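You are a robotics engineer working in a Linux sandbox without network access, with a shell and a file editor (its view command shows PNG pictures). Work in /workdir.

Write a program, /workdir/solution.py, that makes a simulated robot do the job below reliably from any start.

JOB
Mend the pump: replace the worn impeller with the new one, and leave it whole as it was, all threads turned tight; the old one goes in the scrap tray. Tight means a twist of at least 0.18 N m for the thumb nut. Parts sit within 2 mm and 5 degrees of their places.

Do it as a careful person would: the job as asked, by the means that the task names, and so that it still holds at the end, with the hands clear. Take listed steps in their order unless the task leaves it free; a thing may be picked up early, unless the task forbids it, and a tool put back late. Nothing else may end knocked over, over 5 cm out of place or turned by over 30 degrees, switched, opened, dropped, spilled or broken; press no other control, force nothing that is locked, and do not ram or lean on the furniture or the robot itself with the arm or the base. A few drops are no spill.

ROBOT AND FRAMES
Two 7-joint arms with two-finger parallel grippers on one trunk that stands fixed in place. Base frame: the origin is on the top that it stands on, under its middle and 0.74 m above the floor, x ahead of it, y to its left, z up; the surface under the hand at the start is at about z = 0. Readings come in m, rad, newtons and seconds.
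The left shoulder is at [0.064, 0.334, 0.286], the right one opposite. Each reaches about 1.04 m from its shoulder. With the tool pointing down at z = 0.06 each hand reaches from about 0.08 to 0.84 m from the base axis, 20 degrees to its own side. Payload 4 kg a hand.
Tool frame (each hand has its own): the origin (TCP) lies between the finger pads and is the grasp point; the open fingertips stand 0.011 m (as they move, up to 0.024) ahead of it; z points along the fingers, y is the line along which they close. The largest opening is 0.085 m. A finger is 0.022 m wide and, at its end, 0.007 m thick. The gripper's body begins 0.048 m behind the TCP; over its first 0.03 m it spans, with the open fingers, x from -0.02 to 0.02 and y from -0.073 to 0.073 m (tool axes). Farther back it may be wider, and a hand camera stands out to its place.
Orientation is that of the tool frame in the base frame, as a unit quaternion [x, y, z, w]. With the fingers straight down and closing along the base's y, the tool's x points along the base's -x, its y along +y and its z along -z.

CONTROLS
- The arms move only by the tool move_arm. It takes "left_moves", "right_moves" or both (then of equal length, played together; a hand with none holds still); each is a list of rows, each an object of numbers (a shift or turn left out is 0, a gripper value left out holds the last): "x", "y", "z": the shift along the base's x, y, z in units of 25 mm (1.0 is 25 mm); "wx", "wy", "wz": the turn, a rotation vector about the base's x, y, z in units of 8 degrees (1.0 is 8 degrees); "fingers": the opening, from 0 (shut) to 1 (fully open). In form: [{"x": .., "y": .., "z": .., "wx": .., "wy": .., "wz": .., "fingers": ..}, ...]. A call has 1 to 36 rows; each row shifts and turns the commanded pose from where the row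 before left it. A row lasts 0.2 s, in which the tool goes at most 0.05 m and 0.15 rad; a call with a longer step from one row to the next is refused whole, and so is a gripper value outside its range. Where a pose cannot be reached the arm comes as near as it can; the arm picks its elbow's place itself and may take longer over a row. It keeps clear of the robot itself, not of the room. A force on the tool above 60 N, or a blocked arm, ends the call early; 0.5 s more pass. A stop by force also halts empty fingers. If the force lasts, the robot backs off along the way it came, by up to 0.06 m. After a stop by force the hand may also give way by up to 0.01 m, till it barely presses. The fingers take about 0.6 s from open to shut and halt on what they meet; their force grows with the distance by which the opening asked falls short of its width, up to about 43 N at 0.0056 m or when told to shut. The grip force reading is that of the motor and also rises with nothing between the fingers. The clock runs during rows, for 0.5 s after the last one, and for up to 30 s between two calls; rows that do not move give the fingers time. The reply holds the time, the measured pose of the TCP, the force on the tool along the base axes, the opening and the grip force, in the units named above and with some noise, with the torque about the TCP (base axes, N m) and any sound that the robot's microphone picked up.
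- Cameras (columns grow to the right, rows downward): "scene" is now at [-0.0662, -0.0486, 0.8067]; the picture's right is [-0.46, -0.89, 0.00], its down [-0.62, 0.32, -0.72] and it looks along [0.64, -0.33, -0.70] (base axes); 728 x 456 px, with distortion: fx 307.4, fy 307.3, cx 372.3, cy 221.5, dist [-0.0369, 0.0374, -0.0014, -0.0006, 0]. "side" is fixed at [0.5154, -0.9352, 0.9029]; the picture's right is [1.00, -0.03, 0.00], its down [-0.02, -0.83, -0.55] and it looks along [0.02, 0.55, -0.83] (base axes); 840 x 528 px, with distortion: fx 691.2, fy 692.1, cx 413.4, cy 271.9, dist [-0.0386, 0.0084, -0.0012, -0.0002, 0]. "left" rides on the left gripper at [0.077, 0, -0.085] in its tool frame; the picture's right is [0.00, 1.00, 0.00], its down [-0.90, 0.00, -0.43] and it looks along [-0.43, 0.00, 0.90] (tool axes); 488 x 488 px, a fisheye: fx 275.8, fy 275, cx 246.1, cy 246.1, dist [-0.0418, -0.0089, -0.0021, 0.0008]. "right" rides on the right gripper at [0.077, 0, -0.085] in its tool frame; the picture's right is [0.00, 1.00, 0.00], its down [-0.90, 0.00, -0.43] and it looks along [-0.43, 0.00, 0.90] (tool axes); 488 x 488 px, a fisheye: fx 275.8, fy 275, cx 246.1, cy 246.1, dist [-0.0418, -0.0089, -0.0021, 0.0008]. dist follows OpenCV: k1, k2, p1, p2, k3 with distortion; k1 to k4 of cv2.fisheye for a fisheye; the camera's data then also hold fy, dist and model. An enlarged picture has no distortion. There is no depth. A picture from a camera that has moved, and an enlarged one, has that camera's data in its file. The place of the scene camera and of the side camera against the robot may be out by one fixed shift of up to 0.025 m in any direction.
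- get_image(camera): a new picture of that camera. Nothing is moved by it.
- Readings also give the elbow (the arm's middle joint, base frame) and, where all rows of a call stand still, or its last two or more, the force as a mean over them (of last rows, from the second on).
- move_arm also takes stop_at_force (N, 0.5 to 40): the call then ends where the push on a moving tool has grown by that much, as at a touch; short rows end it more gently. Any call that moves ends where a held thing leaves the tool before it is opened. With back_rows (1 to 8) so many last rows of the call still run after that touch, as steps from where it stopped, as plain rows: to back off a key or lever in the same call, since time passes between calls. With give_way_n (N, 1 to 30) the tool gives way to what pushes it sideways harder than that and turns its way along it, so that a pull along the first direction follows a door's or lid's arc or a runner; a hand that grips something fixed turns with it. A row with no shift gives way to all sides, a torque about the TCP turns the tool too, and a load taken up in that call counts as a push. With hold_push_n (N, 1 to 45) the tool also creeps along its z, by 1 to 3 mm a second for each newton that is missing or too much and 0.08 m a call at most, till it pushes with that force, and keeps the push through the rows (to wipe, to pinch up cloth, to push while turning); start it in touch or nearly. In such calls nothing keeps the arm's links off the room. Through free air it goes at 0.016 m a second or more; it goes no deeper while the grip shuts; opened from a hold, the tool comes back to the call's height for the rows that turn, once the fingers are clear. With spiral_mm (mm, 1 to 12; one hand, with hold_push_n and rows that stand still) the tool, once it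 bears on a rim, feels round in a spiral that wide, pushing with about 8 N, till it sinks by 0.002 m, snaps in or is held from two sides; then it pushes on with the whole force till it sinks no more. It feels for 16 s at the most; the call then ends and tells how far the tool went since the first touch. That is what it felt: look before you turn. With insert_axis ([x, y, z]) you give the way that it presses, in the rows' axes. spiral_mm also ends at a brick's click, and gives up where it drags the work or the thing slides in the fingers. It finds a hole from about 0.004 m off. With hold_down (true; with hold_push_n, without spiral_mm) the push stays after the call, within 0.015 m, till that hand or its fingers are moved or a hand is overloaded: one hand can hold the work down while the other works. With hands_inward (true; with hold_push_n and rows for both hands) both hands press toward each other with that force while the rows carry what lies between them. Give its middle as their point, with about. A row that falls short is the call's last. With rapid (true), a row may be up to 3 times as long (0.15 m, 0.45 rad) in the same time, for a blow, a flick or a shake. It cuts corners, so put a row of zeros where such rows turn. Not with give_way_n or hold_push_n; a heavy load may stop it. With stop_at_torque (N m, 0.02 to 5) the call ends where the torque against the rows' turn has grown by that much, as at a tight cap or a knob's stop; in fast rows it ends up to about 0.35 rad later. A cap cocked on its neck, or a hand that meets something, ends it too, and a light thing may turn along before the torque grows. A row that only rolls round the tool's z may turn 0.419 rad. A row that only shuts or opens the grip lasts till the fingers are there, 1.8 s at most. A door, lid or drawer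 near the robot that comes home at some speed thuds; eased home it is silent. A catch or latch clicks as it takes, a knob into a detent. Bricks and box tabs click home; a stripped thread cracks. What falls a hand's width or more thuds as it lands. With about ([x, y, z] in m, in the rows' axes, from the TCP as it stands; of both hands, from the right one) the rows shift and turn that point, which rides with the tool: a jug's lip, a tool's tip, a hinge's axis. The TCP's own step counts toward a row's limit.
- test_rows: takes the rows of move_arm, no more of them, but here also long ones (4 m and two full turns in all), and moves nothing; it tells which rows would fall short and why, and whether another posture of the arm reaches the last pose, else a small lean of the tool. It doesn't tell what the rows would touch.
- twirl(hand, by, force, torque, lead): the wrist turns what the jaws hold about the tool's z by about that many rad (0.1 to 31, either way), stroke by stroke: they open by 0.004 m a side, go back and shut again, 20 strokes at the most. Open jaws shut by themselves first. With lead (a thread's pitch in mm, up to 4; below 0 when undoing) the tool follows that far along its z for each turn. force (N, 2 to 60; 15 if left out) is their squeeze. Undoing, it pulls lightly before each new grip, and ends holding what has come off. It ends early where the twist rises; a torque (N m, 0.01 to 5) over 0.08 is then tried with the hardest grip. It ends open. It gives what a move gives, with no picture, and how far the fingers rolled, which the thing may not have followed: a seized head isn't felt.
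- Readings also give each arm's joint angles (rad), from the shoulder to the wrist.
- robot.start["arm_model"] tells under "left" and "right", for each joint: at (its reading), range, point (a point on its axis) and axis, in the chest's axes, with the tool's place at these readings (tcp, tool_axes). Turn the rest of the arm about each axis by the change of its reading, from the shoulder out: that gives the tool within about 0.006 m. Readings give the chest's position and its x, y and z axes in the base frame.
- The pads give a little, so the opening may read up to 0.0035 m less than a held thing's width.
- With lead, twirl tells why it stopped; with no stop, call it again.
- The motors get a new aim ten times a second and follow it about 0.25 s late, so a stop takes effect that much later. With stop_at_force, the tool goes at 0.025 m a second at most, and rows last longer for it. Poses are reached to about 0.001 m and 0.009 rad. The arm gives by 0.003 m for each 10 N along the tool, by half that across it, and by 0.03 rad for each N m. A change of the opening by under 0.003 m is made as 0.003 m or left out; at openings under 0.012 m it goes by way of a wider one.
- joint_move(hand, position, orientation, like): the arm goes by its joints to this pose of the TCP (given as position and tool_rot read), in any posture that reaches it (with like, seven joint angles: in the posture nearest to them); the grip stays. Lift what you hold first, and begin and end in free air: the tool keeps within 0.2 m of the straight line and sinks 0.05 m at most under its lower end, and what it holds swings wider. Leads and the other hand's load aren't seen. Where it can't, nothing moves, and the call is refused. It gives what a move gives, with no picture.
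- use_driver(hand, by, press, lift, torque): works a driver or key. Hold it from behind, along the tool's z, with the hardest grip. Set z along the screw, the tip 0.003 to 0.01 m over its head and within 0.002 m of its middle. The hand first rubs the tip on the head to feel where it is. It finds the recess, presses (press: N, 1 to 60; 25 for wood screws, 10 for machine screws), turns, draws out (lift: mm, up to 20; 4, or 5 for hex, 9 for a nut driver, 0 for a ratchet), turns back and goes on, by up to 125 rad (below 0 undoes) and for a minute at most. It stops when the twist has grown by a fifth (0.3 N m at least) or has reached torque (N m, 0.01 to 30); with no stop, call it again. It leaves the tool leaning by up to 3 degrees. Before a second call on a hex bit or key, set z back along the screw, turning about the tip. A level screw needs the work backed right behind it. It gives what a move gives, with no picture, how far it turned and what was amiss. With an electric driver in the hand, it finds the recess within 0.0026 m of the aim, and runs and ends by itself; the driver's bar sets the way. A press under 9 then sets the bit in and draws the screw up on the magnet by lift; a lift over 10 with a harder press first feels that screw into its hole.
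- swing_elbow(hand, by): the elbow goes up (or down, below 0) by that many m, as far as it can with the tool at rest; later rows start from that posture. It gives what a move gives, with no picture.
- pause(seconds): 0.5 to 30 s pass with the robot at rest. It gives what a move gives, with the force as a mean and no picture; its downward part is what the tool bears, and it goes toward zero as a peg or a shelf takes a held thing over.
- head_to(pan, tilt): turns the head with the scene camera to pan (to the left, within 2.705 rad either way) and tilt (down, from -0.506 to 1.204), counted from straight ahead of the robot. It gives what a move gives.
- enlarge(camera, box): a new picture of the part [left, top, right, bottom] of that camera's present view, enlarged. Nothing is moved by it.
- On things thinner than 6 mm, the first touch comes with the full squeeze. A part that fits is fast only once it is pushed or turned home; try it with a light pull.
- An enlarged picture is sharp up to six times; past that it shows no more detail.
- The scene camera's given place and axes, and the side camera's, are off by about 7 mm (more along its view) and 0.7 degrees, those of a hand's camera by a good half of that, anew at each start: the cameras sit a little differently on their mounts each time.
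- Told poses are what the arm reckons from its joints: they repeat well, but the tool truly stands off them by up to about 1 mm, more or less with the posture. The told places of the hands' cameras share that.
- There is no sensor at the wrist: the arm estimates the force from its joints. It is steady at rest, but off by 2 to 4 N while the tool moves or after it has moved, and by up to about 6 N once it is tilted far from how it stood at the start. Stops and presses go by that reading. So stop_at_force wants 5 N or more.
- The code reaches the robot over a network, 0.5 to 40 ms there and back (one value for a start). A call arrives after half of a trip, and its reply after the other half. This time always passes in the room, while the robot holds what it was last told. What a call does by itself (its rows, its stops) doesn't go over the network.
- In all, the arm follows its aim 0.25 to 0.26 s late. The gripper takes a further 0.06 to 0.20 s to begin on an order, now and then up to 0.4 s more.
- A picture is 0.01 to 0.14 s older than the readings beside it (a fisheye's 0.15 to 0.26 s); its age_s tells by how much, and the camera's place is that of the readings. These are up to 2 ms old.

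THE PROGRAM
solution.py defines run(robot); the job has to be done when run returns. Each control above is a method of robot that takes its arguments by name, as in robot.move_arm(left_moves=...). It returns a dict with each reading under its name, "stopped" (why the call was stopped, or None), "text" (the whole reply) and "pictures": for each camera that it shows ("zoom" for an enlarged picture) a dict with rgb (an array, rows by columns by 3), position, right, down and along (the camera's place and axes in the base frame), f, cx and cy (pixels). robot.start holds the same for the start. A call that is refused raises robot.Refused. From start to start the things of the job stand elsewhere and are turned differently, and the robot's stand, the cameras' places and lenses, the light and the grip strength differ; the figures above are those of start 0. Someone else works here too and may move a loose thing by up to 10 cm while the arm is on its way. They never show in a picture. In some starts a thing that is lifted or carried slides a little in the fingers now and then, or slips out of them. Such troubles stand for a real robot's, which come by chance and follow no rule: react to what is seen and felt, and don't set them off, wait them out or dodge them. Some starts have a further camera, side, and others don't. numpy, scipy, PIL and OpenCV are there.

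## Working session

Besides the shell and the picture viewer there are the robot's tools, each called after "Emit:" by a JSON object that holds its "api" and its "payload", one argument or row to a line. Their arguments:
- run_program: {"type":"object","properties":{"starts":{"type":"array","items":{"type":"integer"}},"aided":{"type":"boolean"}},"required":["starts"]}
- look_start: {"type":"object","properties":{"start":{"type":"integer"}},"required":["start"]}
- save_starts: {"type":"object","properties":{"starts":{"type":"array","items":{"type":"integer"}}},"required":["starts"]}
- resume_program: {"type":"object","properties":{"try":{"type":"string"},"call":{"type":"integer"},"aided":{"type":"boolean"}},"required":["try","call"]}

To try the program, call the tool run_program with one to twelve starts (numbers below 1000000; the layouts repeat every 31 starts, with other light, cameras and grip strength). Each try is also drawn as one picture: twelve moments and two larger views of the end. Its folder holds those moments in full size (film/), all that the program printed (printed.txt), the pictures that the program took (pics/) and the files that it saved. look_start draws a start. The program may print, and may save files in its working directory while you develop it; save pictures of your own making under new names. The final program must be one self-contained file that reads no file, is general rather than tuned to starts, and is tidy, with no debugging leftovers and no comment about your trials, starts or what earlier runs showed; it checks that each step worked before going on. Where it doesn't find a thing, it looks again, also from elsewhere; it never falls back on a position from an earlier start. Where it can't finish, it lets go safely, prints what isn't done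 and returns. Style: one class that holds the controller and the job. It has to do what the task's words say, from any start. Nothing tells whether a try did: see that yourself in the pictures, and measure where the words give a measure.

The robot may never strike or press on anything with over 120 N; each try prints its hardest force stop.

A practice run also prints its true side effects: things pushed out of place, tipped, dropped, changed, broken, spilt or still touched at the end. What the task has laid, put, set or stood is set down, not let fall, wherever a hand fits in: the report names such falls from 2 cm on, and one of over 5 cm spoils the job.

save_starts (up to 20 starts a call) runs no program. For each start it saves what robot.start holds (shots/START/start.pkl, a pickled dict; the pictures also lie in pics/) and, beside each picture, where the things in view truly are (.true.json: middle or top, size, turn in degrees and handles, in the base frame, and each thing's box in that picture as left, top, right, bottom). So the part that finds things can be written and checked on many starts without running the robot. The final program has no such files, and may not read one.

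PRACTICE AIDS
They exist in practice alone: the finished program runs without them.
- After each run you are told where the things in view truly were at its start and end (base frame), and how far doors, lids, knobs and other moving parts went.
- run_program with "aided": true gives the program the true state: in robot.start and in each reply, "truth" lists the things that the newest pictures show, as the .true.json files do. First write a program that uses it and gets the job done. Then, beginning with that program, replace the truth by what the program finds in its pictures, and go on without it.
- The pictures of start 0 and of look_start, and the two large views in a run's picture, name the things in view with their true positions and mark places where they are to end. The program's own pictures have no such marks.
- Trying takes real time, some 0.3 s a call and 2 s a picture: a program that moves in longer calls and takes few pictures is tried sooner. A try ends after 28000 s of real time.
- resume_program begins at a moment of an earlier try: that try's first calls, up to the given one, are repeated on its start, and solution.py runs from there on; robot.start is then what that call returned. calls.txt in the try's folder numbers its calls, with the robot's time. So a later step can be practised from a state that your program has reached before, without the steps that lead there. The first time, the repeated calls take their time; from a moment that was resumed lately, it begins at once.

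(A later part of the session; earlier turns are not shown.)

```bash
cd /workdir && sed -n 1,470p src/d_job.py
```

```text
class PumpRepair:
    """Replaces the pump's impeller with one hand, going by that hand's camera and by touch.

    A step that cannot be done raises RuntimeError; a thing that has left the fingers raises InterruptedError.
    """

    FOUND, SURE = 0.45, 0.72  # how well a model has to fit a picture to count, and to need no second guess

    def __init__(self, robot):
        self.robot, self.state = robot, robot.start
        self.hand = self.aim = self.yaw = None
        self.shoulder = self.wrist = self.upper_arm = self.forearm = self.winding = None
        self.lens = self.camera = self.ground = None
        self.mount, self.light = np.eye(4), np.ones(3)
        self.cells = self.free = self.foreign = None
        self.place = {}
        self.held = self.in_hand = self.hold_width = None

    # ------------------------------------------------------------ the arm

    def choose_hand(self, hand):
        self.hand = hand
        self.robot.hand = hand  # dev
        self.aim = self.tool()
        model = self.robot.start["arm_model"][hand]
        joints = np.array(model["point"])
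        self.shoulder = joints[1] + self.state["chest position"]
        self.upper_arm, self.forearm = norm(joints[3] - joints[1]), norm(joints[5] - joints[3])
        self.wrist = -UP * norm(joints[5] - model["tcp"])
        self.winding = -np.sign(np.dot(model["tool_axes"][2], model["axis"][6]))
        self.lens = picture(self.robot.start["pictures"][hand])
        self.camera = inverse(self.tool(self.robot.start)) @ self.lens["told"]

    def reading(self, name):
        return np.array(self.state[f"{self.hand}_{name}"])

    def opening(self):
        return float(self.reading("gripper_width"))

    def tool(self, state=None):
        place, turned = ((state or self.state)[f"{self.hand}_{name}"] for name in ("position", "tool_rot"))
        return frame(place, Rotation.from_quat(turned).as_matrix())

    def log(self, *what):  # dev
        t = self.tool()  # dev
        heard = [x for x in self.state["text"].split("\n") if x.startswith("heard")]  # dev
        print(f"{self.state['t']:6.1f} #{self.robot.count}", *[np.round(np.array(w, float), 2).tolist() if isinstance(w, (np.ndarray, float, np.floating)) else w for w in what], "|", (t[:3, 3] / MM).round(1), "yaw %.0f" % np.degrees(heading(t)), "F", self.reading("ft_force"), "w", round(self.opening() / MM, 1), "j7", self.reading("joint angles")[6], "el", self.reading("elbow").round(2), *heard, (self.state["stopped"] or "")[:75], file=self.robot.out, flush=True)  # dev
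        if what[0].isupper() and what[0] not in ("PUMP", "ELBOW", "SLIP" * (self.robot.events[-1:] > [] and "DROP" in self.robot.events[-1])): self.robot.events.append(f"#{self.robot.count} " + " ".join(str(w) for w in what[:2] if isinstance(w, str)))  # dev

    def show(self, pose):  # dev
        p = inverse(self.place["pump"]) @ pose  # dev
        return f"[{(p[:3, 3] / MM).round(1)} tilt {np.degrees(tilt_of(p)):.1f} yaw {np.degrees(yaw_of(p)):.1f}]"  # dev

    def play(self, rows, **options):
        """Sends rows to the arm; returns why it was stopped, if it was."""
        self.state = self.robot.move_arm(**{f"{self.hand}_moves": rows}, **options)
        if self.state["stopped"] and not options or "heard" in self.state["text"]: self.log("   .")  # dev
        if self.state["stopped"]:
            self.aim = self.tool()
        self.check_hold()
        return self.state["stopped"]

    def check_hold(self):
        gone = "left the tool" in (self.state["stopped"] or "")
        if self.held and (gone or self.opening() < 0.6 * self.hold_width):
            name, self.held = self.held, None
            self.place[name] = self.tool() @ self.in_hand
            self.log("SLIP", name, self.show(self.place[name]))  # dev
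            raise InterruptedError(name)

    def step(self, shift=(0, 0, 0), turning=(0, 0, 0), count=1, **options):
        """Shifts and turns the commanded pose in `count` equal rows."""
        shift, turning = np.array(shift, float) / count, np.array(turning, float) / count
        while count:
            rows = min(count, 36)
            count -= rows
            self.aim = frame(self.aim[:3, 3] + shift * rows, turn(turning * rows) @ self.aim[:3, :3])
            if self.play([row_of(shift, turning)] * rows, **options):
                break
        return self.state["stopped"]

    def rise(self, by, pace=0.02):
        return self.step(UP * by, count=int(abs(by) / pace) + 1)

    def back_off(self, by):
        """Draws the tool back along its own axis."""
        return self.step(-self.aim[:3, 2] * by, count=int(by / 0.02) + 1)

    def roll(self, by, pace=0.4):
        """Rolls the tool about its own axis, anticlockwise as seen from above."""
        return self.step(turning=-self.aim[:3, 2] * by, count=int(abs(by) / pace) + 1)

    def fingers(self, width):
        self.play([{"fingers": float(np.clip(width / 0.085, 0, 1))}])

    def rest(self):
        self.state = self.robot.pause(seconds=0.5)
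        self.check_hold()

    def twist(self, pose):
        """About how far the last joint is wound at a pose: 0 with the camera on the side away from the shoulder."""
        inward = self.shoulder - pose[:3, 3]
        return wrap(heading(pose) - np.arctan2(inward[1], inward[0]))

    def roll_between(self, start, target):
        """The roll that leads from one pose to another, the way round that the last joint allows."""
        upright = swing(start[:3, 2], target[:3, 2]) @ start[:3, :3]
        by = -turn_of(upright.T @ target[:3, :3])[2]
        wound = self.winding * self.reading("joint angles")[6]
        allowed = wrap(wound + self.twist(target) - self.twist(start)) - wound
        return 0.0 if abs(by) < 0.6 else allowed + wrap(by - allowed)

    def go(self, target, pace=0.03, **options):
        """Goes straight to a pose; a large roll comes first."""
        by = self.roll_between(self.aim, target)
        if by:
            self.roll(by)
        shift, turning = between(self.aim, target)
        return self.step(shift, turning, int(max(norm(shift) / pace, norm(turning) / 0.13)) + 1, **options)

    def arrive(self, target):
        """Goes to a pose in free air and makes sure that the tool is there."""
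        for _ in range(2):
            stopped = self.go(target, 0.02 if self.held else 0.035)
            shift, turning = between(self.tool(), target)
            if not stopped and norm(shift) < 3 * MM and norm(turning) < 0.03:
                return
            self.log("SHORT", shift / MM, turning)  # dev
            self.raise_elbow()
            self.aim = self.tool()
        raise RuntimeError("the arm does not get where it has to go")

    def raise_elbow(self):
        self.state = self.robot.swing_elbow(hand=self.hand, by=0.3)
        self.log("ELBOW")  # dev
        self.check_hold()

    def elbow_is_low(self):
        axis = unit(apply(self.aim, self.wrist) - self.shoulder)
        out, top = (unit(way - axis * (way @ axis)) for way in (self.reading("elbow") - self.shoulder, UP))
        return out @ top < 0.65

    def in_reach(self, pose, spare=0.0):
        """Whether a pose keeps the arm from being stretched or folded, and its shoulder and wrist from flipping."""
        out, upper, fore = apply(pose, self.wrist) - self.shoulder, self.upper_arm, self.forearm
        if not 0.35 * (upper + fore) + spare < norm(out) < 0.955 * (upper + fore) - spare:
            return False
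        steepest = np.arcsin(unit(out)[2]) - np.arccos((out @ out + fore ** 2 - upper ** 2) / (2 * norm(out) * fore))
        slope = np.arctan2(pose[2, 2], pose[:2, 2] @ unit(out[:2]))
        return slope < steepest - 0.1 and norm(out - UP * upper) > fore + 0.045

    def leaning(self, pose, about=None):
        """The pose, leant about a point (or its own place) by as little as brings it well within reach."""
        about = pose[:3, 3] if about is None else about
        axis = unit(np.cross(about - self.shoulder, UP))
        poses = [frame(about, turn(axis * angle)) @ shifted(pose, -about)
                 for angle in np.radians(sorted(range(-30, 46, 3), key=abs))]
        return next(filter(self.in_reach, poses), pose)

    def way_over(self, target):
        """The poses that lead up and across, above everything on the table, to the spot over a target."""
        shift, turning = between(self.aim, target)
        if norm(shift[:2]) < 0.012 and norm(turning) < 0.3:
            return []
        points = gripper_points(0.0)
        if self.held:
            points = np.vstack([points, apply(self.in_hand, corners(PARTS[self.held]["solids"]))])
        hang = max(-(spun(points, angle) @ pose[2, :3]).min()
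                   for pose in (self.aim, target) for angle in range(0, 360, 45))
        top = max(apply(pose, corners(solids))[:, 2].max() for solids, pose in self.bodies(self.held))
        height = max(top + hang + 0.018, self.place["pump"][2, 3] + 0.175)
        return [self.leaning(shifted(pose, UP * max(0, height - pose[2, 3]))) for pose in (self.aim, target)]

    def travel(self, target):
        for pose in self.way_over(target):
            self.arrive(pose)
            if not self.held and self.elbow_is_low():
                self.raise_elbow()
        self.arrive(target)

    def can_travel(self, target):
        """Whether the arm's joints allow the way to a pose, with some roll to spare there."""
        rows, pose = [], self.aim
        for goal in (*self.way_over(target), target):
            by = self.roll_between(pose, goal)
            rows += [row_of(np.zeros(3), -pose[:3, 2] * by / 3)] * 3
            rows.append(row_of(*between(pose @ level((0, 0, 0), -by), goal)))
            pose = goal
        rows += [row_of(np.zeros(3), target[:3, 2] * by) for by in (0.4, -0.8)]
        text = self.robot.test_rows(**{f"{self.hand}_moves": rows})["text"]  # dev
        self.log("test", np.degrees([heading(target), np.arcsin(target[2, 0])]), text[:150])  # dev
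        return "short" not in self.robot.test_rows(**{f"{self.hand}_moves": rows})["text"]

    # ------------------------------------------------------------ looking

    def look(self, point=None, span=None):
        """A picture of the hand's camera: all of its view, or enlarged to `span` either side of a point."""
        self.rest()
        if point is None:
            data = self.robot.get_image(camera=self.hand)["pictures"][self.hand]
        else:
            lens = dict(self.lens, pose=self.tool() @ self.camera @ self.mount)
            size = len(lens["rgb"]) - 1
            half = int(np.clip(span / pixel_size(lens, point), size / 12, size / 3))
            u, v = np.clip(project(lens, point)[0], half, size - half).astype(int).tolist()
            box = [u - half, v - half, u + half, v + half]
            data = self.robot.enlarge(camera=self.hand, box=box)["pictures"]["zoom"]
        return picture(data, self.mount, [(gripper_solids(self.opening()), self.tool())], self.light)

    def look_at(self, name, pose):
        return self.look(middle_of(name, pose), 1.25 * PARTS[name]["radius"] + 0.012)

    def bodies(self, *but):
        """The solids and poses of the known things."""
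        known = dict(self.place, **({self.held: self.tool() @ self.in_hand} if self.held else {}))
        return [(PARTS[name]["solids"], pose) for name, pose in known.items() if name not in but]

    def match(self, name, pose, pic, sigma, **options):
        """Fits a thing to a picture; returns how well it fits, from 0 to 1, and its pose."""
        solids, others = PARTS[name]["solids"], self.bodies(name)
        share, pose = best(fit(solids, pose @ level((0, 0, 0), spin), [pic], sigma, self.ground, others, **options)
                           for spin in PARTS[name]["spins"])
        return share * (1 + likeness(solids, pose, pic, self.ground, others)) / 2, pose

    def match_lying(self, name, pose, pic):
        rock = 0.004 if tilt_of(pose) < 0.1 else 0.1
        sink = MM / 2 if pose[2, 3] < 0.07 else 3 * MM
        sigma = [8 * MM, 8 * MM, sink, rock, rock, 0.15]
        merit, pose = self.match(name, pose, pic, sigma, reach=7 * MM)
        return (merit, pose) if merit > self.SURE else self.match(name, pose, pic, sigma, reach=7 * MM)

    def floor_at(self, points, name):
        """The heights at which a thing would come to lie at these points: on the table or on a known thing."""
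        return np.fmax(heights_of(self.bodies(name), np.reshape(points, (1, -1, 3)))[0], self.place["pump"][2, 3])

    def landings(self, name, pose, pic):
        """The poses along a picture's line of sight through a pose in which the thing lies on something."""
        eye, middle, foot = pic["pose"][:3, 3], middle_of(name, pose), lowest(PARTS[name]["solids"], pose)
        heights = self.place["pump"][2, 3] + np.arange(0, 0.14, 2 * MM)
        shifts = np.outer(heights - foot, (eye - middle) / (eye - middle)[2])
        lying = np.abs(self.floor_at(middle + shifts, name) - heights - MM / 10) < MM
        return [shifted(pose, shift) for shift in shifts[lying]] or [pose]

    def hits(self, name, pic, near, radius, fallen=False):
        """Where a picture may show a thing, best first: upright or, if fallen, anyhow; `near` is on its floor."""
        kind = PARTS[name]
        rests = [shifted(rest, UP * near[2]) for rest in kind["upright"] + kind["tipped"] * fallen]
        found = search(kind["solids"], rests, evidence(kind["solids"], pic, self.ground, self.bodies(name)),
                       near, radius, by_shape, 0.15)
        return [hit for hit in found if hit[0] > 0.3 and self.on_table(name, hit[1])]

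    def on_table(self, name, pose):
        """Whether a pose lies on the open table rather than on the leaflet, the wall or the floor."""
        ring = middle_of(name, pose) + MM * drum((PARTS[name]["radius"] / MM + 20, 0))
        return self.foreign[self.cell_of(ring)].mean() < 0.5

    def sight(self, name, pose):
        """Measures a thing that should lie near this pose; tells whether it is there."""
        pic = self.look_at(name, pose)
        fits = [self.match_lying(name, pose, pic)]
        if fits[0][0] < self.SURE:
            foot = np.r_[middle_of(name, pose)[:2], lowest(PARTS[name]["solids"], pose)]
            fits += [self.match_lying(name, guess, pic) for _, hit in self.hits(name, pic, foot, 0, fallen=True)[:8]
                     for guess in self.landings(name, hit, pic)]
        merit, pose = best(fits)
        if merit < self.SURE and name != "tray":
            propped = self.match(name, pose, pic, [8 * MM, 8 * MM, 15 * MM, 0.25, 0.25, 0.15], reach=7 * MM)
            merit, pose = propped if propped[0] > merit + 0.08 else (merit, pose)
            fits.append(propped)  # dev
        self.robot.note(name, pic, PARTS[name]["solids"], (pose, merit), self.ground, self.bodies(name))  # dev
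        self.log("sight", name, self.show(pose), merit, np.array([f[0] for f in fits]))  # dev
        if merit > self.FOUND:
            self.place[name] = pose
        return merit > self.FOUND

    def find(self, name, near):
        """Searches for a loose thing, about a point first and then all round the pump."""
        self.log("FIND", name)  # dev
        self.place.pop(name, None)
        pump = self.place["pump"]
        spots = [np.r_[near[:2], pump[2, 3]]] * 2 + [apply(pump, [x, y, 0]) for x, y in ((0, -0.05), (-0.2, -0.02), (0.15, -0.05))] * 2
        for index, spot in enumerate(spots):
            above = pointing_down(spot + UP * 0.27, self.yaw + self.winding * (index % 4) * 1.1)
            self.travel(self.leaning(above))
            if not self.held:
                self.fingers(0.085)
            pic = self.look()
            for score, pose in apart(self.hits(name, pic, spot, 0.3, fallen=True), 0.04)[:3]:
                self.log("find", name, score, self.show(pose))  # dev
                if self.sight(name, self.landings(name, pose, pic)[-1]):
                    return
        raise RuntimeError(f"the {name} is not to be found")

    def sight_held(self):
        """Measures how the held thing sits between the fingers; tells whether it shows there."""
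        name = self.held
        pic = self.look_at(name, self.tool() @ self.in_hand)
        tool, sigma = self.tool(), np.array([3 * MM, MM, 2 * MM, 0.01, 0.08, 0.08])
        axes = tool[:3, :3] @ turn([0, np.arctan2(*self.in_hand[[0, 2], 2]), 0])
        merit, pose = self.match(name, tool @ self.in_hand, pic, sigma, axes=axes)
        if merit < 0.55:
            pads = UP * (finger_reach(self.hold_width) - 8 * MM)
            slid = [tool @ frame(pads + np.array([x, 0, z]) * MM, turn([0, angle, 0])) @ shifted(self.in_hand, -pads)
                    for x, z, angle in product((-5, 5), (-5, 5), (-0.4, 0, 0.4))]
            merit, pose = best([(merit, pose)] + [self.match(name, guess, pic, 2 * sigma, axes=axes, reach=7 * MM)
                                                  for guess in slid])
            self.log("SLID", name)  # dev
        self.robot.note(name, pic, PARTS[name]["solids"], (pose, merit), self.ground, self.bodies(name))  # dev
        before = self.in_hand  # dev
        if merit > self.FOUND:
            self.in_hand = inverse(tool) @ pose
        self.log("held", name, before[:3, 3] / MM, "->", self.in_hand[:3, 3] / MM, np.degrees(self.in_hand[:2, 2]), merit)  # dev
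        return merit > self.FOUND

    def sight_seat(self, name):
        """Measures a part's seat from where the hand is now, which takes out the arm's own small errors there."""
        pump = self.place["pump"]
        names = [other for other in ("pump", "housing") if other in self.place and self.seated(other)]
        solids = joined([(PARTS[other]["solids"], PARTS[other]["seat"]) for other in names])
        pic = self.look(self.seat(name)[:3, 3], 0.075)
        share, pose = fit(solids, pump, [pic], [MM, MM, 1e-5, 1e-5, 1e-5, 0.005], self.ground, self.bodies(*names),
                          reach=2 * MM)
        self.robot.note("pump", pic, solids, (pose, share), self.ground, self.bodies(*names))  # dev
        self.log("seat", self.show(pose @ PARTS[name]["seat"]), share)  # dev
        return (pose if share > self.FOUND else pump) @ PARTS[name]["seat"]

    def sight_seated(self, name, guess):
        """Measures a part that should be on its seat; tells whether it shows there."""
        pic = self.look_at(name, guess)
        merit, pose = self.match(name, guess, pic, [MM, MM, 3 * MM, 0.02, 0.02, 0.15])
        self.robot.note(name, pic, PARTS[name]["solids"], (pose, merit), self.ground, self.bodies(name))  # dev
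        self.log("seated", name, self.show(pose), merit)  # dev
        if merit > self.FOUND:
            self.place[name] = pose
        return merit > self.FOUND

    def seat(self, name):
        return self.place["pump"] @ PARTS[name]["seat"]

    def above_seat(self, name):
        return (self.place[name] - self.seat(name))[2, 3]

    def seated(self, name):
        """Whether a part is at its seat, or above it on its stud or shaft."""
        return norm((self.place[name] - self.seat(name))[:2, 3]) < 5 * MM and self.above_seat(name) > -0.01

    def in_tray(self, name):
        return (np.abs(middle_of(name, inverse(self.place["tray"]) @ self.place[name])) < [0.05, 0.035, 0.026]).all()

    # ------------------------------------------------------------ getting to know the work place

    def spot_pump(self):
        """Finds the pump roughly in the hands' pictures and takes the hand that has it in view."""
        for attempt in range(4):
            found = []
            for hand in ("right", "left"):
                self.choose_hand(hand)
                if attempt:
                    self.arrive(pointing_down(self.aim[:3, 3] + UP * 0.03, heading(self.aim) + np.pi / 2))
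                pic = self.look()
                hits = search(WHOLE, PARTS["pump"]["upright"], pic, self.aim[:3, 3], 0.3 + 0.1 * attempt, by_colour)
                for score, pose in apart(hits, 0.1)[:2]:
                    colours, shown = colours_at(pic, grid(pose[:3, 3], 0.005, 26), [(WHOLE, pose)])
                    ground = np.median(colours[shown], 0)
                    share, pose = fit(WHOLE, pose, [pic], [0.02, 0.02, 1e-5, 1e-5, 1e-5, 0.2], ground, reach=15 * MM)
                    found.append((score + share, hand, pose, pic, ground))
            merit, hand, pose, pic, ground = best(found)
            if merit > 0.6:
                self.choose_hand(hand)
                self.light = light_on(pic, WHOLE, pose)
                self.ground = ground / self.light
                self.place["pump"] = pose
                self.log("spot", np.array([f[0] for f in found]))  # dev
                return dict(pic, rgb=(pic["rgb"] / self.light).astype(np.float32))
        raise RuntimeError("the pump is not to be found")

    def stow_other_hand(self):
        """Draws the idle hand toward its shoulder, out of the working arm's way."""
        working = self.hand
        self.choose_hand("left" if working == "right" else "right")
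        self.go(shifted(self.aim, 0.18 * unit((self.shoulder - self.aim[:3, 3]) * [1, 1, 0])))
        self.choose_hand(working)

    def survey(self):
        """Measures the pump and the camera's mount from four sides, and maps the table."""
        wide, near = [self.spot_pump()], []
        self.stow_other_hand()
        pump = self.place["pump"]
        self.yaw = yaw_of(pump) + np.pi / 2 * self.winding
        self.arrive(frame(np.r_[pump[:2, 3], self.aim[2, 3]], self.aim[:3, :3]))
        for angle, aside in ((-40, 0.05), (40, -0.06), (120, 0.06), (195, -0.05)):
            view = pointing_down(apply(pump, [0, 0, 0.23]), self.yaw + self.winding * np.radians(angle))
            self.arrive(view @ frame([-0.015, aside, 0]))
            near.append(self.look(apply(pump, [0, 0, 0.08]), 0.1))
            wide.append(self.look())
            self.log("view")  # dev
        share, pump = fit(WHOLE, pump, near, [0.02, 0.02, 1e-4, 1e-5, 1e-5, 0.1], self.ground, reach=10 * MM,
                          mount=self.mount)
        self.log("PUMP", pump[:3, 3] / MM, np.degrees(yaw_of(pump)), share, self.mount[:3, 3] / MM, np.degrees(turn_of(self.mount[:3, :3])))  # dev
        if share < self.FOUND:
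            raise RuntimeError("the pump does not look as it should from near by")
        self.place["pump"], self.yaw = pump, yaw_of(pump) + np.pi / 2 * self.winding
        self.place.update({name: self.seat(name) for name in ("housing", "worn impeller", *NUTS)})
        for pic in wide:
            pic["pose"] = pic["told"] @ self.mount
        self.map_table(wide)
        for name in ("tray", "new impeller"):
            hits = [hit for pic in wide for hit in self.hits(name, pic, pump[:3, 3], 0.3) if hit[0] > 0.5]
            if hits:
                self.place[name] = best(hits)[1]
                self.log("hit", name, best(hits)[0], self.show(self.place[name]))  # dev
            else:
                self.find(name, pump[:3, 3])
        self.map_table(wide)
        self.robot.map(self)  # dev

    def map_table(self, pics):
        self.cells = grid(self.place["pump"][:3, 3], CELL, 125)
        bare, shown = np.any([self.bare_table(pic) for pic in pics], 0)
        beyond = gaps_to(np.isfinite(heights_of(self.bodies(), self.cells))) > 0.15
        self.free, self.foreign = bare, (shown | beyond) & ~bare

    def bare_table(self, pic):
        """The cells of the map where a picture shows the bare table, and all those that it shows."""
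        colours, shown = colours_at(pic, self.cells, self.bodies())
        shown = gaps_to(~shown) > 2.5 * CELL
        off = tones(colours) - tones(self.ground)
        return shown & (np.linalg.norm(off[..., 1:], axis=2) < 0.13) & (np.abs(off[..., 0] + 0.1) < 0.4), shown

    def room(self, *but):
        """For heights a centimetre apart, the distance of each cell from what stands higher than that.

        Unknown things are taken to rise steeply from their outline, as the leaning leaflet does.
        """
        heights = np.nan_to_num(heights_of(self.bodies(self.held, *but), self.cells) - self.cells[..., 2])
        heights = np.maximum(heights, np.minimum(2.2 * gaps_to(~self.foreign), 0.28))
        return np.array([np.minimum(gaps_to(heights > 0.01 * layer + MM), 1) for layer in range(30)])

    def cell_of(self, points):
        index = np.round((points - self.cells[0, 0])[..., :2] / CELL).astype(int)
        return tuple(np.moveaxis(np.clip(index, 0, len(self.cells) - 1), -1, 0))

    def clearance(self, room, pose, width):
        """How far the gripper stays from everything round it at this pose, just behind it and above it."""
        points = gripper_points(round(width + 0.014, 3))
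        points = apply(pose, np.vstack([points, points - UP * 0.02, points - UP * 0.04]))
        layer = np.clip((points[:, 2] - self.cells[0, 0, 2] - 2 * MM) / 0.01, 0, len(room) - 1).astype(int)
        return room[(layer, *self.cell_of(points))].min()

    # ------------------------------------------------------------ picking up and setting down

    def straight_grasp(self, name):
        """The tool's pose for taking an upright thing from above, turned to where the gripper has room; or None."""
        pose, kind, room = self.place[name], PARTS[name], self.room(name)
        own = yaw_of(pose) + np.pi / 2 * self.winding if name == "housing" else self.yaw
        grasps = [pointing_down(apply(pose, UP * kind["grip"]), own + self.winding * angle)
                  for angle in np.radians(sorted(range(-45, 315, 15), key=abs))]
        gaps = np.array([self.clearance(room, grasp, kind["width"]) for grasp in grasps])
        index = 0 if self.seated(name) else np.argmax(np.minimum(gaps, 0.02) - 2e-4 * np.arange(len(gaps)))
        self.log("grasp", name, index, gaps[index] / MM)  # dev
        roomy = gaps[index] > 5 * MM or self.seated(name)
        return grasps[index] if roomy and tilt_of(pose) < 0.2 and self.in_reach(grasps[index]) else None

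    def leaning_grasp(self, name):
        """The tool's pose and opening for taking a thing that lies tipped or cramped; a tight fit comes last."""
        room, bare_room = self.room(name), self.room(*self.place)
        options = [(grasp, width) for grasp, width in leaning_grasps(name, self.place[name]) if self.in_reach(grasp)]
        own, every = (np.vstack([apply(pose, skin(solids)) for solids, pose in bodies])
```

```bash
cd /workdir && sed -n 470,910p src/d_job.py
```

```text
        own, every = (np.vstack([apply(pose, skin(solids)) for solids, pose in bodies])
                      for bodies in ([(PARTS[name]["solids"], self.place[name])], self.bodies()))
        for space, margin, points in ((room, 0.012, own), (room, 3 * MM, own), (bare_room, 3 * MM, every)):
            for grasp, width in options:
                way_in = [grasp @ frame(-UP * back) for back in (0, 0.01, 0.02, 0.035)]
                if (self.clearance(space, grasp, width) > margin
                        and all(distance(points, [(gripper_solids(width + 3 * MM), pose)]).min() > 0 for pose in way_in)
                        and distance(apply(grasp, gripper_points(width + 5 * MM)), self.bodies(name)).min() > 0
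                        and self.can_travel(grasp)):
                    self.log("LEANING", name, width, np.degrees(np.arcsin(grasp[2, 0])), margin / MM, len(points))  # dev
                    return grasp, width
        raise RuntimeError(f"the {name} lies where the fingers cannot get at it")

    def take(self, name, upright=True):
        """Looks where a thing is now, grips it and lifts it a little.

        If it is wanted upright and lies tipped or cramped, it is first stood up in the open.
        """
        for _ in range(12):
            before, grasp = self.place[name], self.straight_grasp(name)
            above = pointing_down(middle_of(name, before) + UP * (PARTS[name]["radius"] + 0.12), self.yaw)
            self.travel(self.leaning(above) if grasp is None else shifted(grasp, UP * 0.045))
            self.fingers(0.085 if grasp is None else PARTS[name]["width"] + 0.014)
            if not self.sight(name, before):
                self.find(name, before[:3, 3])
                continue
            shift, seated = (self.place[name] - before)[:3, 3], self.seated(name)
            if norm(shift) > 0.01:
                continue
            if grasp is not None and tilt_of(self.place[name]) < 0.2:
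                if self.grip(name, shifted(grasp, shift), PARTS[name]["width"]):
                    return self.draw_off() if seated else self.rise(0.02)
            elif self.grip(name, *self.leaning_grasp(name)):
                self.rise(0.02)
                if not upright:
                    return None
                self.park()
        raise RuntimeError(f"the {name} could not be picked up")

    def grip(self, name, grasp, width):
        """Comes in on a thing and shuts on it; backs off if it is not between the fingers."""
        back = finger_reach(width) - lowest(PARTS[name]["solids"], inverse(grasp) @ self.place[name]) + 8 * MM
        self.travel(grasp @ frame(-UP * back))
        self.fingers(width + 0.012)
        for _ in range(2):
            self.go(grasp, 0.005, stop_at_force=7)
            if norm(self.tool()[:3, 3] - grasp[:3, 3]) < 2.5 * MM:
                self.fingers(0)
                self.log("grip", name)  # dev
                if abs(self.opening() - width) < 3.5 * MM:
                    self.held, self.hold_width = name, width
                    self.in_hand = squared(name, inverse(self.tool()) @ self.place.pop(name))
                    return True
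                self.fingers(width + 0.012)
                break
        self.log("MISSED", name)  # dev
        self.back_off(back)
        return False

    def draw_off(self):
        """Draws the held thing straight up off its seat, pulling harder bit by bit while it sits tight."""
        start = self.tool()[2, 3]
        for _ in range(14):
            self.rise(2 * MM)
            self.log("pull")  # dev
            if self.tool()[2, 3] - start > 6 * MM:
                self.rise(0.05 if self.held == "housing" else 0.02, 0.005)
                return
        name = self.held
        self.rise(start - self.aim[2, 3])
        self.let_go()
        raise RuntimeError(f"the {name} does not come off")

    def let_go(self):
        name, self.held = self.held, None
        self.place[name] = self.tool() @ self.in_hand
        self.fingers(self.hold_width + 0.011)

    def holding_at(self, place, yaw):
        """The tool's pose, at about this yaw, that has the held thing stand on a place as upright as can be."""
        axis, tool = self.in_hand[:3, 2], pointing_down((0, 0, 0), yaw)
        lean, rest = righting(axis)
        if rest > 0:
            tool = pointing_down((0, 0, 0), yaw, lean)
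        else:
            tool = frame(axes=swing(tool[:3, :3] @ axis, UP) @ tool[:3, :3])
        thing = tool @ self.in_hand
        return shifted(tool, place - np.r_[middle_of(self.held, thing)[:2], lowest(PARTS[self.held]["solids"], thing)])

    def touch_down(self, target, depth=5 * MM):
        """Lowers the held thing till it bears; returns how far above the target that is."""
        for _ in range(2):
            self.go(shifted(target, -UP * depth), 0.002, stop_at_force=5)
            shift = (self.tool() - target)[:3, 3]
            self.log("touch", (self.tool() - self.robot.__dict__.get("target", target))[:3, 3] / MM)  # dev
            if shift[2] < 2.5 * MM:
                break
        self.robot.__dict__.pop("target", 0)  # dev
        return shift[2]

    def line_up(self, target, height):
        """Comes down to a height over a target; returns the pose to aim at that makes up for the arm's sideways lag."""
        aim = target
        for above in height + np.array([6, 4, 2, 0]) * MM:
            self.arrive(shifted(aim, UP * above))
            aim = shifted(aim, (target - self.tool())[:3, 3] * [0.7, 0.7, 0])
        return aim

    def parking_spot(self):
        """A bare spot near by and a yaw, with room for the held thing and the gripper, away from the table's edges.

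        For a thing that cannot be stood up in one go, the arm must be able to lean in again from its other side.
        """
        room, radius = self.room(), PARTS[self.held]["radius"]
        spare, inland = ((gaps - radius)[::3, ::3].ravel()
                         for gaps in (np.minimum(room[0], gaps_to(~self.free)), gaps_to(self.foreign)))
        spots = self.cells[::3, ::3].reshape(-1, 3)
        merit = (np.minimum(spare, 0.045) + 0.6 * np.minimum(inland, 0.1)
                 - 0.1 * np.linalg.norm((spots - self.aim[:3, 3])[:, :2], axis=1))
        yaws = sorted(self.yaw + self.winding * np.radians(range(-30, 330, 30)),
                      key=lambda yaw: abs(self.roll_between(self.aim, pointing_down(self.aim[:3, 3], yaw))))
        lean, rest = righting(self.in_hand[:3, 2])
        for again in (-0.6 * np.sign(lean) * (rest > 0.6), 0):
            untried = list(yaws)
            for spot in spots[[index for index in np.argsort(-merit) if spare[index] > 0.005]]:
                if not all(self.in_reach(pointing_down(spot + UP * up, 0), 0.01) for up in (0.03, 0.19)):
                    continue
                for yaw in list(untried):
                    poses = self.holding_at(spot, yaw), pointing_down(spot + UP * 0.04, yaw, again)
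                    if all(self.in_reach(pose, 0.02) and self.clearance(room, pose, self.hold_width) > 0.02
                           for pose in poses):
                        if self.can_travel(poses[0]):
                            return spot, yaw
                        untried.remove(yaw)
        raise RuntimeError(f"there is no room to set the {self.held} down")

    def park(self):
        """Sets the held thing down on the table."""
        name = self.held
        for _ in range(5):
            spot, yaw = self.parking_spot()
            self.travel(shifted(self.holding_at(spot, yaw), UP * 0.09))
            known = self.sight_held()
            bare, shown = self.bare_table(self.look())
            under = np.linalg.norm(self.cells - spot, axis=2) < PARTS[name]["radius"] + 0.01
            self.log("under", (under & shown).sum(), (under & shown & ~bare).sum())  # dev
            if (under & shown & ~bare).sum() > 12:
                self.free &= ~(under & shown & ~bare)
                continue
            target = self.holding_at(spot, yaw)
            self.arrive(shifted(target, UP * (0.02 if known else 0.06)))
            if self.touch_down(target, 0.01) < 0.012 or not known:
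                self.let_go()
                self.back_off(0.045)
                if not self.sight(name, settled(name, self.place[name], spot[2])):
                    self.find(name, spot)
                return
            self.free &= ~under
            self.rise(0.03)
        raise RuntimeError(f"the {name} could not be set down")

    def recover(self, name):
        """Finds a thing that has slipped out of the fingers: straight below them, or else anywhere."""
        last, seat = self.place[name], self.seat(name)
        self.fingers(self.hold_width + 0.011)
        self.rise(0.03)
        floor = seat[2, 3] if self.seated(name) else self.floor_at(middle_of(name, last), name)[0]
        if not self.sight(name, settled(name, last, floor)):
            self.find(name, last[:3, 3])
        for other in ("tray", "housing", "new impeller", *NUTS):
            if other != name and not self.seated(other) and norm((self.place[other] - self.place[name])[:3, 3]) < 0.1:
                self.sight(other, self.place[other])

    def bring_to_seat(self, drop, bears, yaw):
        """Threads the held thing on from `drop` above its seat, till it bears at about `bears` above it.

        yaw gives the tool's yaw for the seat's pose. Returns that pose as it was measured.
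        """
        name = self.held
        for attempt in range(9):
            self.travel(shifted(self.holding_at(self.seat(name)[:3, 3], yaw(self.seat(name))), UP * (drop + 0.012)))
            seat = self.sight_seat(name)
            if not self.sight_held() or self.in_hand[2, 2] > -0.97:
                self.log("REGRIP", name)  # dev
                self.park()
                self.take(name)
                continue
            aside = spun(np.array([0.8 * MM, 0, 0]), 144 * attempt) * (attempt > 1)
            target = self.holding_at(seat[:3, 3] + aside + UP * bears, yaw(seat))
            aim = self.line_up(target, drop - bears + 3 * MM)
            self.log("before", (self.tool() - target)[:3, 3] / MM, (aim - target)[:2, 3] / MM)  # dev
            self.robot.target = target  # dev
            if self.touch_down(aim) < 3 * MM:
                return seat
            self.log("NOT ON", name)  # dev
            self.rise(0.012)
        raise RuntimeError(f"the {name} does not go onto its seat")

    # ------------------------------------------------------------ turning the nuts

    def stroke_start(self, seat, way, height):
        """The tool's pose on a nut that stands this far above its seat, for half turns `way` round."""
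        middle = apply(seat, UP * (PARTS[NUTS[0]]["grip"] + max(height - 1.5 * MM, 0)))
        return pointing_down(middle, self.yaw + (self.winding - way) * np.pi / 2)

    def reach_for_nut(self, name, way):
        """Puts the open fingers just over a nut on its stud; returns its seat as measured from there."""
        self.travel(shifted(self.stroke_start(self.seat(name), way, 0), UP * 0.04))
        self.fingers(0.036)
        return self.sight_seat(name)

    def sight_nut(self, name, seat):
        """Measures a nut on its stud; returns how far it stands above its seat and how its lobes are turned."""
        for _ in range(3):
            if self.sight_seated(name, seat):
                return (self.place[name] - seat)[2, 3], yaw_of(self.place[name])
            self.roll(LOBE * self.winding)
        raise InterruptedError(name)

    def comes_off(self):
        """Pulls lightly at what the fingers hold and tells whether it follows."""
        before = self.tool()[2, 3]
        self.rise(4 * MM)
        self.log("pull", (self.tool()[2, 3] - before) / MM)  # dev
        if self.tool()[2, 3] - before > 2 * MM:
            return True
        self.rise(-4 * MM)
        return False

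    def undo_nut(self, name):
        """Turns a nut off its stud, half a turn at a time, and lifts it off."""
        seat, height = self.reach_for_nut(name, 1), max(self.above_seat(name), 0)
        if not any(self.grip(name, self.stroke_start(seat, 1, height), PARTS[name]["width"]) for _ in range(3)):
            raise RuntimeError(f"the {name} could not be gripped")
        for _ in range(30):
            self.rise(PITCH / 2)
            self.roll(np.pi)
            height = min(height + PITCH / 2, THREAD)
            self.in_hand = inverse(self.aim) @ shifted(seat, UP * height)
            if height > 0.8 * THREAD and self.comes_off():
                self.rise(0.02, 0.005)
                return
            self.let_go()
            self.go(self.stroke_start(seat, 1, height))
            self.fingers(0)
            self.held = name
        self.let_go()
        raise RuntimeError(f"the {name} does not come off")

    def run_down(self, name, seat, height):
        """Turns a nut down from this height with a light grip, which rides over the lobes once it is snug."""
        for left in np.arange(height, -PITCH / 2 - 1e-6, -PITCH / 2)[:13]:
            self.go(self.stroke_start(seat, -1, left))
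            self.fingers(0.022)
            self.log("light", left / MM)  # dev
            if self.opening() < 0.0232:
                self.log("GONE", name)  # dev
                raise InterruptedError(name)
            self.rise(-PITCH)
            self.roll(-np.pi)
            self.fingers(0.036)

    # ------------------------------------------------------------ the steps of the job

    def remove_nut(self, name):
        if self.seated(name):
            self.undo_nut(name)
            self.park()

    def remove_housing(self, name):
        if norm((self.place[name] - self.seat(name))[:2, 3]) < 0.13:
            self.take(name, upright=False)
            self.park()

    def scrap(self, name):
        """Pulls the worn impeller off and sets it down in the tray."""
        for _ in range(7):
            if not self.held and self.in_tray(name):
                return
            if not self.held:
                self.take(name, upright=False)
            tray = self.place["tray"]
            nearest = np.clip(apply(inverse(tray), self.shoulder), [-0.022, -0.008, 0.004], [0.022, 0.008, 0.004])
            spot, room = apply(tray, nearest), self.room("tray")
            poses = [self.leaning(self.holding_at(spot, self.yaw + self.winding * angle), spot)
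                     for angle in np.radians([0, 30, -30, 60, 90, 120, 150, 180])]
            target = max(poses, key=lambda pose: min(self.clearance(room, pose, self.hold_width), 0.02))
            self.travel(self.leaning(shifted(target, UP * 0.07)))
            if not self.sight("tray", tray):
                self.find("tray", tray[:3, 3])
                continue
            before = self.in_hand
            if not self.sight_held():
                self.park()
            elif (norm(apply(self.place["tray"], nearest) - spot) < 6 * MM
                  and norm(between(before, self.in_hand)[0]) < 5 * MM):
                self.arrive(shifted(target, UP * 0.03))
                if self.touch_down(target, 0.01) > 0.014:
                    self.rise(0.05)
                    continue
                self.let_go()
                self.back_off(0.06)
                if not self.sight(name, settled(name, self.place[name], spot[2])):
                    self.find(name, spot)
        raise RuntimeError(f"the {name} could not be laid in the tray")

    def fit_impeller(self, name):
        """Sets the new impeller on the shaft and presses it till it snaps home."""
        for _ in range(3):
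            self.take(name)
            seat = self.bring_to_seat(0.014, MM, lambda seat: self.yaw)
            base, snapped = self.reading("ft_force")[2], False
            while not snapped and self.reading("ft_force")[2] - base < 48 and (self.tool() - self.aim)[2, 3] < 0.035:
                self.rise(-2 * MM)
                self.log("press")  # dev
                snapped = "snap" in self.state["text"]
            self.rise((self.tool() - self.aim)[2, 3] - 2 * MM)
            self.let_go()
            self.rise(0.045)
            if not self.sight_seated(name, level(seat[:3, 3], yaw_of(self.place[name]))):
                raise InterruptedError(name)
            if self.above_seat(name) < (1.5 * MM if snapped else 0.3 * MM):
                return
            self.log("NOT HOME", name)  # dev
        raise RuntimeError(f"the {name} does not snap onto the shaft")

    def fit_housing(self, name):
        """Slides the housing down its two studs, with the outlet where it was."""
        for _ in range(3):
            self.take(name)
            seat = self.bring_to_seat(0.048, 0, lambda seat: yaw_of(seat) - yaw_of(frame(axes=DOWN) @ self.in_hand))
            self.rise(-5 * MM)
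            self.rise(4 * MM)
            self.let_go()
            self.rise(0.045)
            if not self.sight(name, seat):
                self.find(name, seat[:3, 3])
            shift, turning = between(self.place[name], self.seat(name))
            if norm(shift[:2]) < 2.5 * MM and abs(shift[2]) < 2.5 * MM and norm(turning) < 0.06:
                self.place[name] = self.seat(name)
                return
            self.log("NOT HOME", name)  # dev
        raise RuntimeError(f"the {name} does not sit right")

    def fit_nut(self, name):
        """Starts a nut on its stud and runs it down till it is snug."""
        for _ in range(3):
            if self.seated(name):
                seat = self.reach_for_nut(name, -1)
            else:
                self.take(name)
                seat = self.bring_to_seat(0.014, THREAD, lambda seat: self.yaw)
                self.let_go()
            height = THREAD
            for _ in range(2):
                self.run_down(name, seat, height)
                height = self.sight_nut(name, seat)[0]
                if height < 1.5 * MM:
                    self.rise(0.04)
                    return
                self.log("HIGH", name)  # dev
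            self.rise(0.04)
            self.remove_nut(name)
        raise RuntimeError(f"the {name} does not run down its thread")

    def tighten(self, name):
        """Turns a nut on with the hardest grip till it stays behind the fingers, which takes some 0.4 N m."""
        if not self.seated(name):
            self.fit_nut(name)
        seat = self.reach_for_nut(name, -1)
        for _ in range(12):
            self.go(self.stroke_start(seat, -1, 0), 0.005)
            lobes = self.sight_nut(name, seat)[1]
            self.roll(-((heading(self.aim) - lobes) % LOBE))
            self.fingers(0)
            self.roll(-0.75 * LOBE, 0.05)
            self.fingers(0.036)
            followed = (lobes - self.sight_nut(name, seat)[1] + LOBE / 8) % LOBE - LOBE / 8
            self.log("followed", np.degrees(followed))  # dev
            if followed < LOBE / 2:
                self.rise(0.04)
                return
            if followed > 0.66 * LOBE:
                self.run_down(name, seat, -PITCH / 4)
        raise RuntimeError(f"the {name} does not get tight")

    # ------------------------------------------------------------ the job

    def persist(self, step, name):
        """Does a step, fetching the part again whenever it slips out of the fingers."""
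        for _ in range(5):
            try:
                return step(name)
            except InterruptedError:
                self.recover(name)
        raise RuntimeError(f"the {name} keeps slipping out of the fingers")

    def withdraw(self):
        """Sets down what is still held and takes the hand clear."""
        with suppress(RuntimeError, InterruptedError, self.robot.Refused):
            if self.held:
                self.park()
        with suppress(InterruptedError, self.robot.Refused):
            if self.held:
                self.touch_down(self.aim, self.aim[2, 3] - self.place["pump"][2, 3])
                self.let_go()
        with suppress(self.robot.Refused):
            self.rise(0.1)

    def work(self):
        steps = [*(("take off", self.remove_nut, nut) for nut in NUTS),
                 ("take off", self.remove_housing, "housing"),
                 ("scrap", self.scrap, "worn impeller"),
                 ("fit", self.fit_impeller, "new impeller"),
                 ("put back", self.fit_housing, "housing"),
                 *(("screw on", self.fit_nut, nut) for nut in NUTS),
                 *(("tighten", self.tighten, nut) for nut in NUTS)]
        try:
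            del steps[:self.robot.restore(self)]  # dev
            if not self.place:  # dev
                self.survey()  # dev
            #final: self.survey()
            while steps:
                self.robot.keep(self, 10 - len(steps))  # dev
                self.persist(*steps[0][1:])
                del steps[0]
        except (RuntimeError, self.robot.Refused) as trouble:
            print(f"Stopped: {trouble}. Not done: " + ", ".join(f"{verb} the {name}" for verb, _, name in steps))
            print(traceback.format_exc(), file=self.robot.out, flush=True)  # dev
        self.withdraw()


def run(robot):
    robot = Spy(robot)  # dev
    PumpRepair(robot).work()
    robot.save()  # dev
```

```bash
cd /workdir && cat src/c_spy.py build.py ed.py dev.py t12.py lg.sh tr.sh; cat drops.json; ls runs | tail -30; ls
```

```text
import sys, traceback, pickle, json, os
np.set_printoptions(suppress=True, linewidth=250)


class Spy:
    def __init__(self, robot):
        self.r, self.count, self.notes, self.start, self.Refused = robot, 0, [], robot.start, robot.Refused
        self.trace, self.out, self.hand, self.events = open("trace.txt", "w"), open("log.txt", "w"), "right", []

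    def __getattr__(self, name):
        def call(**k):
            self.count += 1
            s = self.drop(k) if name == "move_arm" else None
            s = s or getattr(self.r, name)(**k)
            if "t" in s:
                h = self.hand
                rows = k.get(h + "_moves", [])
                print(self.count, name, len(rows), {a: round(b, 2) for a, b in rows[0].items() if abs(b) > .005 or a == "fingers"} if rows else "", "t", s["t"], s[h + "_position"], "F", s[h + "_ft_force"], "T", s[h + "_wrist_torque"], "w", s[h + "_gripper_width"], "gf", s[h + "_finger_force"], "q", s[h + "_joint angles"], [x for x in s["text"].split("\n") if x.startswith("heard")], (s["stopped"] or "")[:90], file=self.trace, flush=True)
            return s
        return call

    def drop(self, k):
        job, key = self.__dict__.get("job"), self.hand + "_moves"
        if not job or not job.held or len(k) > 1 or self.drops < 1 or any("fingers" in r for r in k[key]): return None
        off = (job.tool() @ job.in_hand - job.seat(job.held))[:3, 3]
        if norm(off[:2]) < 5 * MM and off[2] < 0.012 or job.held.split()[-1] not in self.config["parts"]: return None
        hits = np.flatnonzero(self.rng.random(len(k[key])) < self.config["rate"])
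        if not len(hits): return None
        self.drops -= 1
        rows = [dict(r) for r in k[key][:hits[0] + 3]]
        rows[hits[0]]["fingers"] = (job.hold_width + 0.008) / 0.085
        self.r.move_arm(**{key: rows + [{}] * (hits[0] + 3 - len(rows))})
        s = self.r.move_arm(**{key: [{"fingers": 0}]})
        self.count += 1
        job.log("DROP", job.held)
        return dict(s, stopped="the held thing left the tool")

    def note(self, name, pic, solids, best, ground, others):
        if len(self.notes) > 250: return
        im = (255 * np.clip(pic["rgb"][:, :, ::-1] / 255, 0, 1) ** .75).astype(np.uint8).copy()
        _, px, _, step = outline(pic, solids, best[0], others, ground)
        for q, st in zip(px, step):
            cv2.circle(im, tuple(np.round(q * 8).astype(int).tolist()), 8, (0, 255, 0) if norm(st) > .25 else (255, 0, 255), -1, cv2.LINE_AA, 3)
        cv2.putText(im, f"{name} {best[1]:.2f}", (5, 478), 0, .7, (0, 255, 255), 2)
        cv2.imwrite(f"f{self.count:04d}.jpg", im)
        self.notes.append(dict(n=self.count, name=name, pic=dict(pic, rgb=pic["rgb"].astype(np.float16)), solids=solids, best=best, ground=ground, others=others))

    def map(self, job):
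        im = np.zeros((*job.free.shape, 3), np.uint8)
        im[job.free] = (0, 160, 0); im[job.foreign] = (0, 0, 200)
        im[np.isfinite(heights_of(job.bodies(), job.cells))] = (255, 255, 255)
        cv2.imwrite("map.png", cv2.resize(im[::-1, ::-1], None, fx=2, fy=2, interpolation=0))

    def truth(self, name):
        pass

    def keep(self, job, index):
        job.rest()
        self.job, self.config, self.rng = job, json.load(open("/workdir/drops.json")), np.random.default_rng()
        self.drops = self.config["per_step"]
        print("=== STEP", index, "call", self.count, file=self.out)
        pickle.dump((index, self.count, {k: v for k, v in job.__dict__.items() if k != "robot"}), open(f"state{index}.pkl", "wb"))

    def restore(self, job):
        if self.start.get("t", 1) == 0:
            return 0
        index, self.count, saved = pickle.load(open(open("/workdir/resume.txt").read().strip(), "rb"))
        job.__dict__.update(saved)
        self.hand = job.hand
        return index

    def save(self):
        pickle.dump(self.notes, open("notes.pkl", "wb"))
        print("; ".join(self.events))
import sys,glob,re
final='final' in sys.argv
out=''
for f in sorted(glob.glob('/workdir/src/*.py')):
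    if final and 'spy' in f: continue
    out+=open(f).read()
if final:
    out=''.join(l for l in out.splitlines(True) if not l.rstrip().endswith('# dev'))
    out=out.replace('#final: ','')
    out=re.sub(r'\n\n\n+(    )',r'\n\n\1',out)
open('/workdir/solution.py','w').write(out)
compile(out,'solution.py','exec'); print(len(out.splitlines()),'lines')
class Ed:
    def __init__(s,p): s.p='/workdir/src/'+p; s.t=open(s.p).read()
    def __call__(s,old,new):
        assert s.t.count(old)==1,(s.t.count(old),old); s.t=s.t.replace(old,new); open(s.p,'w').write(s.t)
A,B,C,D=(Ed(p) for p in ('a_geom.py','b_parts.py','c_spy.py','d_job.py'))
import sys,json,pickle,glob,time
for f in sorted(glob.glob('/workdir/src/[a-c]_*.py')): exec(compile(open(f).read(),f,'exec'))
from mont import mont
def loadpng(path):
    p=json.load(open(path.replace('.png','.json'))); p['rgb']=cv2.imread(path)[:,:,::-1].copy(); return p
TABLE=np.array([110,132,152.])
def overlay(pic,bodies,scale=2,others=()):
    im=cv2.resize(pic['rgb'][:,:,::-1].astype(np.uint8),None,fx=scale,fy=scale,interpolation=cv2.INTER_CUBIC)
    for i,(s,p) in enumerate(bodies):
        pts,px,ac,step=outline(pic,s,p,[b for j,b in enumerate(bodies) if j!=i]+list(others),TABLE)
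        for q,st in zip(px,step):
            cv2.circle(im,tuple(np.round(((q+.5)*scale-.5)*8).astype(int)),8,(0,255,0) if norm(st)>.25 else (255,0,255),-1,cv2.LINE_AA,3)
    return im
def silhouette(pic,bodies,im=None,gamma=.6):
    h,w=pic['rgb'].shape[:2]
    px=np.indices((w,h)).T.reshape(-1,2).astype(float)
    d,c,n,o=cast(pic['pose'][:3,3],rays_of(pic,px),bodies)
    m=(o>=0).reshape(h,w).astype(np.uint8)
    if im is None: im=(255*(pic['rgb'][:,:,::-1]/255)**gamma).astype(np.uint8).copy()
    im[(cv2.dilate(m,np.ones((3,3)))-m)>0]=(0,255,255)
    return im
exec(compile(open('/workdir/src/d_job.py').read(),'d_job','exec'))
class Dummy:
    count=0; out=sys.stdout; events=[]
    def note(s,*a): pass
    def test_rows(s,**k): return dict(text='every row is in reach')
def jobof(run,i):
    j=PumpRepair.__new__(PumpRepair); j.__dict__.update(pickle.load(open(f'/workdir/runs/{run}/state{i}.pkl','rb'))[2]); j.robot=Dummy(); return j
def notes(run):
    N=pickle.load(open(f'/workdir/runs/{run}/notes.pkl','rb'))
    for n in N: n['pic']['rgb']=n['pic']['rgb'].astype(np.float32)
    return N
_jobof=jobof
def jobof(run,i):
    j=_jobof(run,i)
    if 'span' in j.__dict__: j.upper_arm=0.425*j.span/.735; j.forearm=j.span-j.upper_arm
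    return j
from dev import *
def runpic(j,run,f):
    d=loadpng(f'runs/{run}/pics/{f}.png'); p=picture(d,j.mount,[],j.light)
    return p
def withown(j,p,w):
    p['own']=[(gripper_solids(w),p['told']@inverse(j.camera))]; return p
if __name__=='__main__':
    ims=[]
    for run,i,fs in (('029_start7',2,['323_right','335_right','370_right']),('029_start28',2,None)):
        j=jobof(run,i); j.place.pop('housing')
        if fs is None: fs=[f.split('/')[-1][:-4] for f in sorted(glob.glob(f'runs/{run}/pics/*right.png'))][-3:]
        for f in fs:
            p=withown(j,runpic(j,run,f),0.085); t=time.time()
            e=evidence(PARTS['housing']['solids'],p,j.ground,j.bodies()); print(f,time.time()-t)
            ims+= [np.clip(p['rgb'][...,::-1],0,255).astype(np.uint8),np.dstack([(e*255).astype(np.uint8)]*3)]
    mont(ims,4,'v/m.png')
#!/bin/bash
# lg.sh run from to : compact log
awk -v a=$2 -v b=$3 '{n=substr($2,2)+0} $2~/^#/ && n>=a && n<=b' runs/$1/log.txt | grep -v " pull \| light \| press \| ELBOW\| test \|   \. \|under \| followed" | sed -E 's/^ *[0-9.]+ //; s/ F \[.*//; s/  +/ /g' | cut -c1-${4:-150}
#!/bin/bash
awk -v a=$2 -v b=$3 '$1>=a && $1<=b && $2!="pause" && $2!="enlarge" && $2!="get_image" && $2!="test_rows"' runs/$1/trace.txt | sed -E 's/ T \[[^]]*\]//; s/ gf [0-9.]+//; s/[a-z_]*move_arm//' | sed "s/'//g" | cut -c1-${4:-230}
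{"per_step":1,"rate":0.035,"parts":["nut","housing","impeller"]}
028_start21
028_start22
028_start23
028_start24
028_start25
028_start26
029_start2
029_start27
029_start28
029_start29
029_start30
029_start7
030_start0
030_start1
030_start11
030_start3
030_start4
030_start5
030_start6
030_start8
031_start0
031_start1
031_start10
031_start12
031_start13
031_start14
031_start15
031_start16
031_start3
031_start9
a_geom_dimfit.py
base.py
build.py
cam.py
dev.py
dimfit.py
dims.json
drops.json
ed.py
exp_head.py
lg.sh
lst.py
mm.py
models_dev.py
mont.py
pics
resume.txt
runs
shots
solution.py
src
src_v1
src_v2
start0
t1.py
t10.py
t11.py
t12.py
t13.py
t14.py
t15.py
t16.py
t2.py
t3.py
t4.py
t5.py
t6.py
t7.py
t8.py
t9.py
tr.sh
v
```

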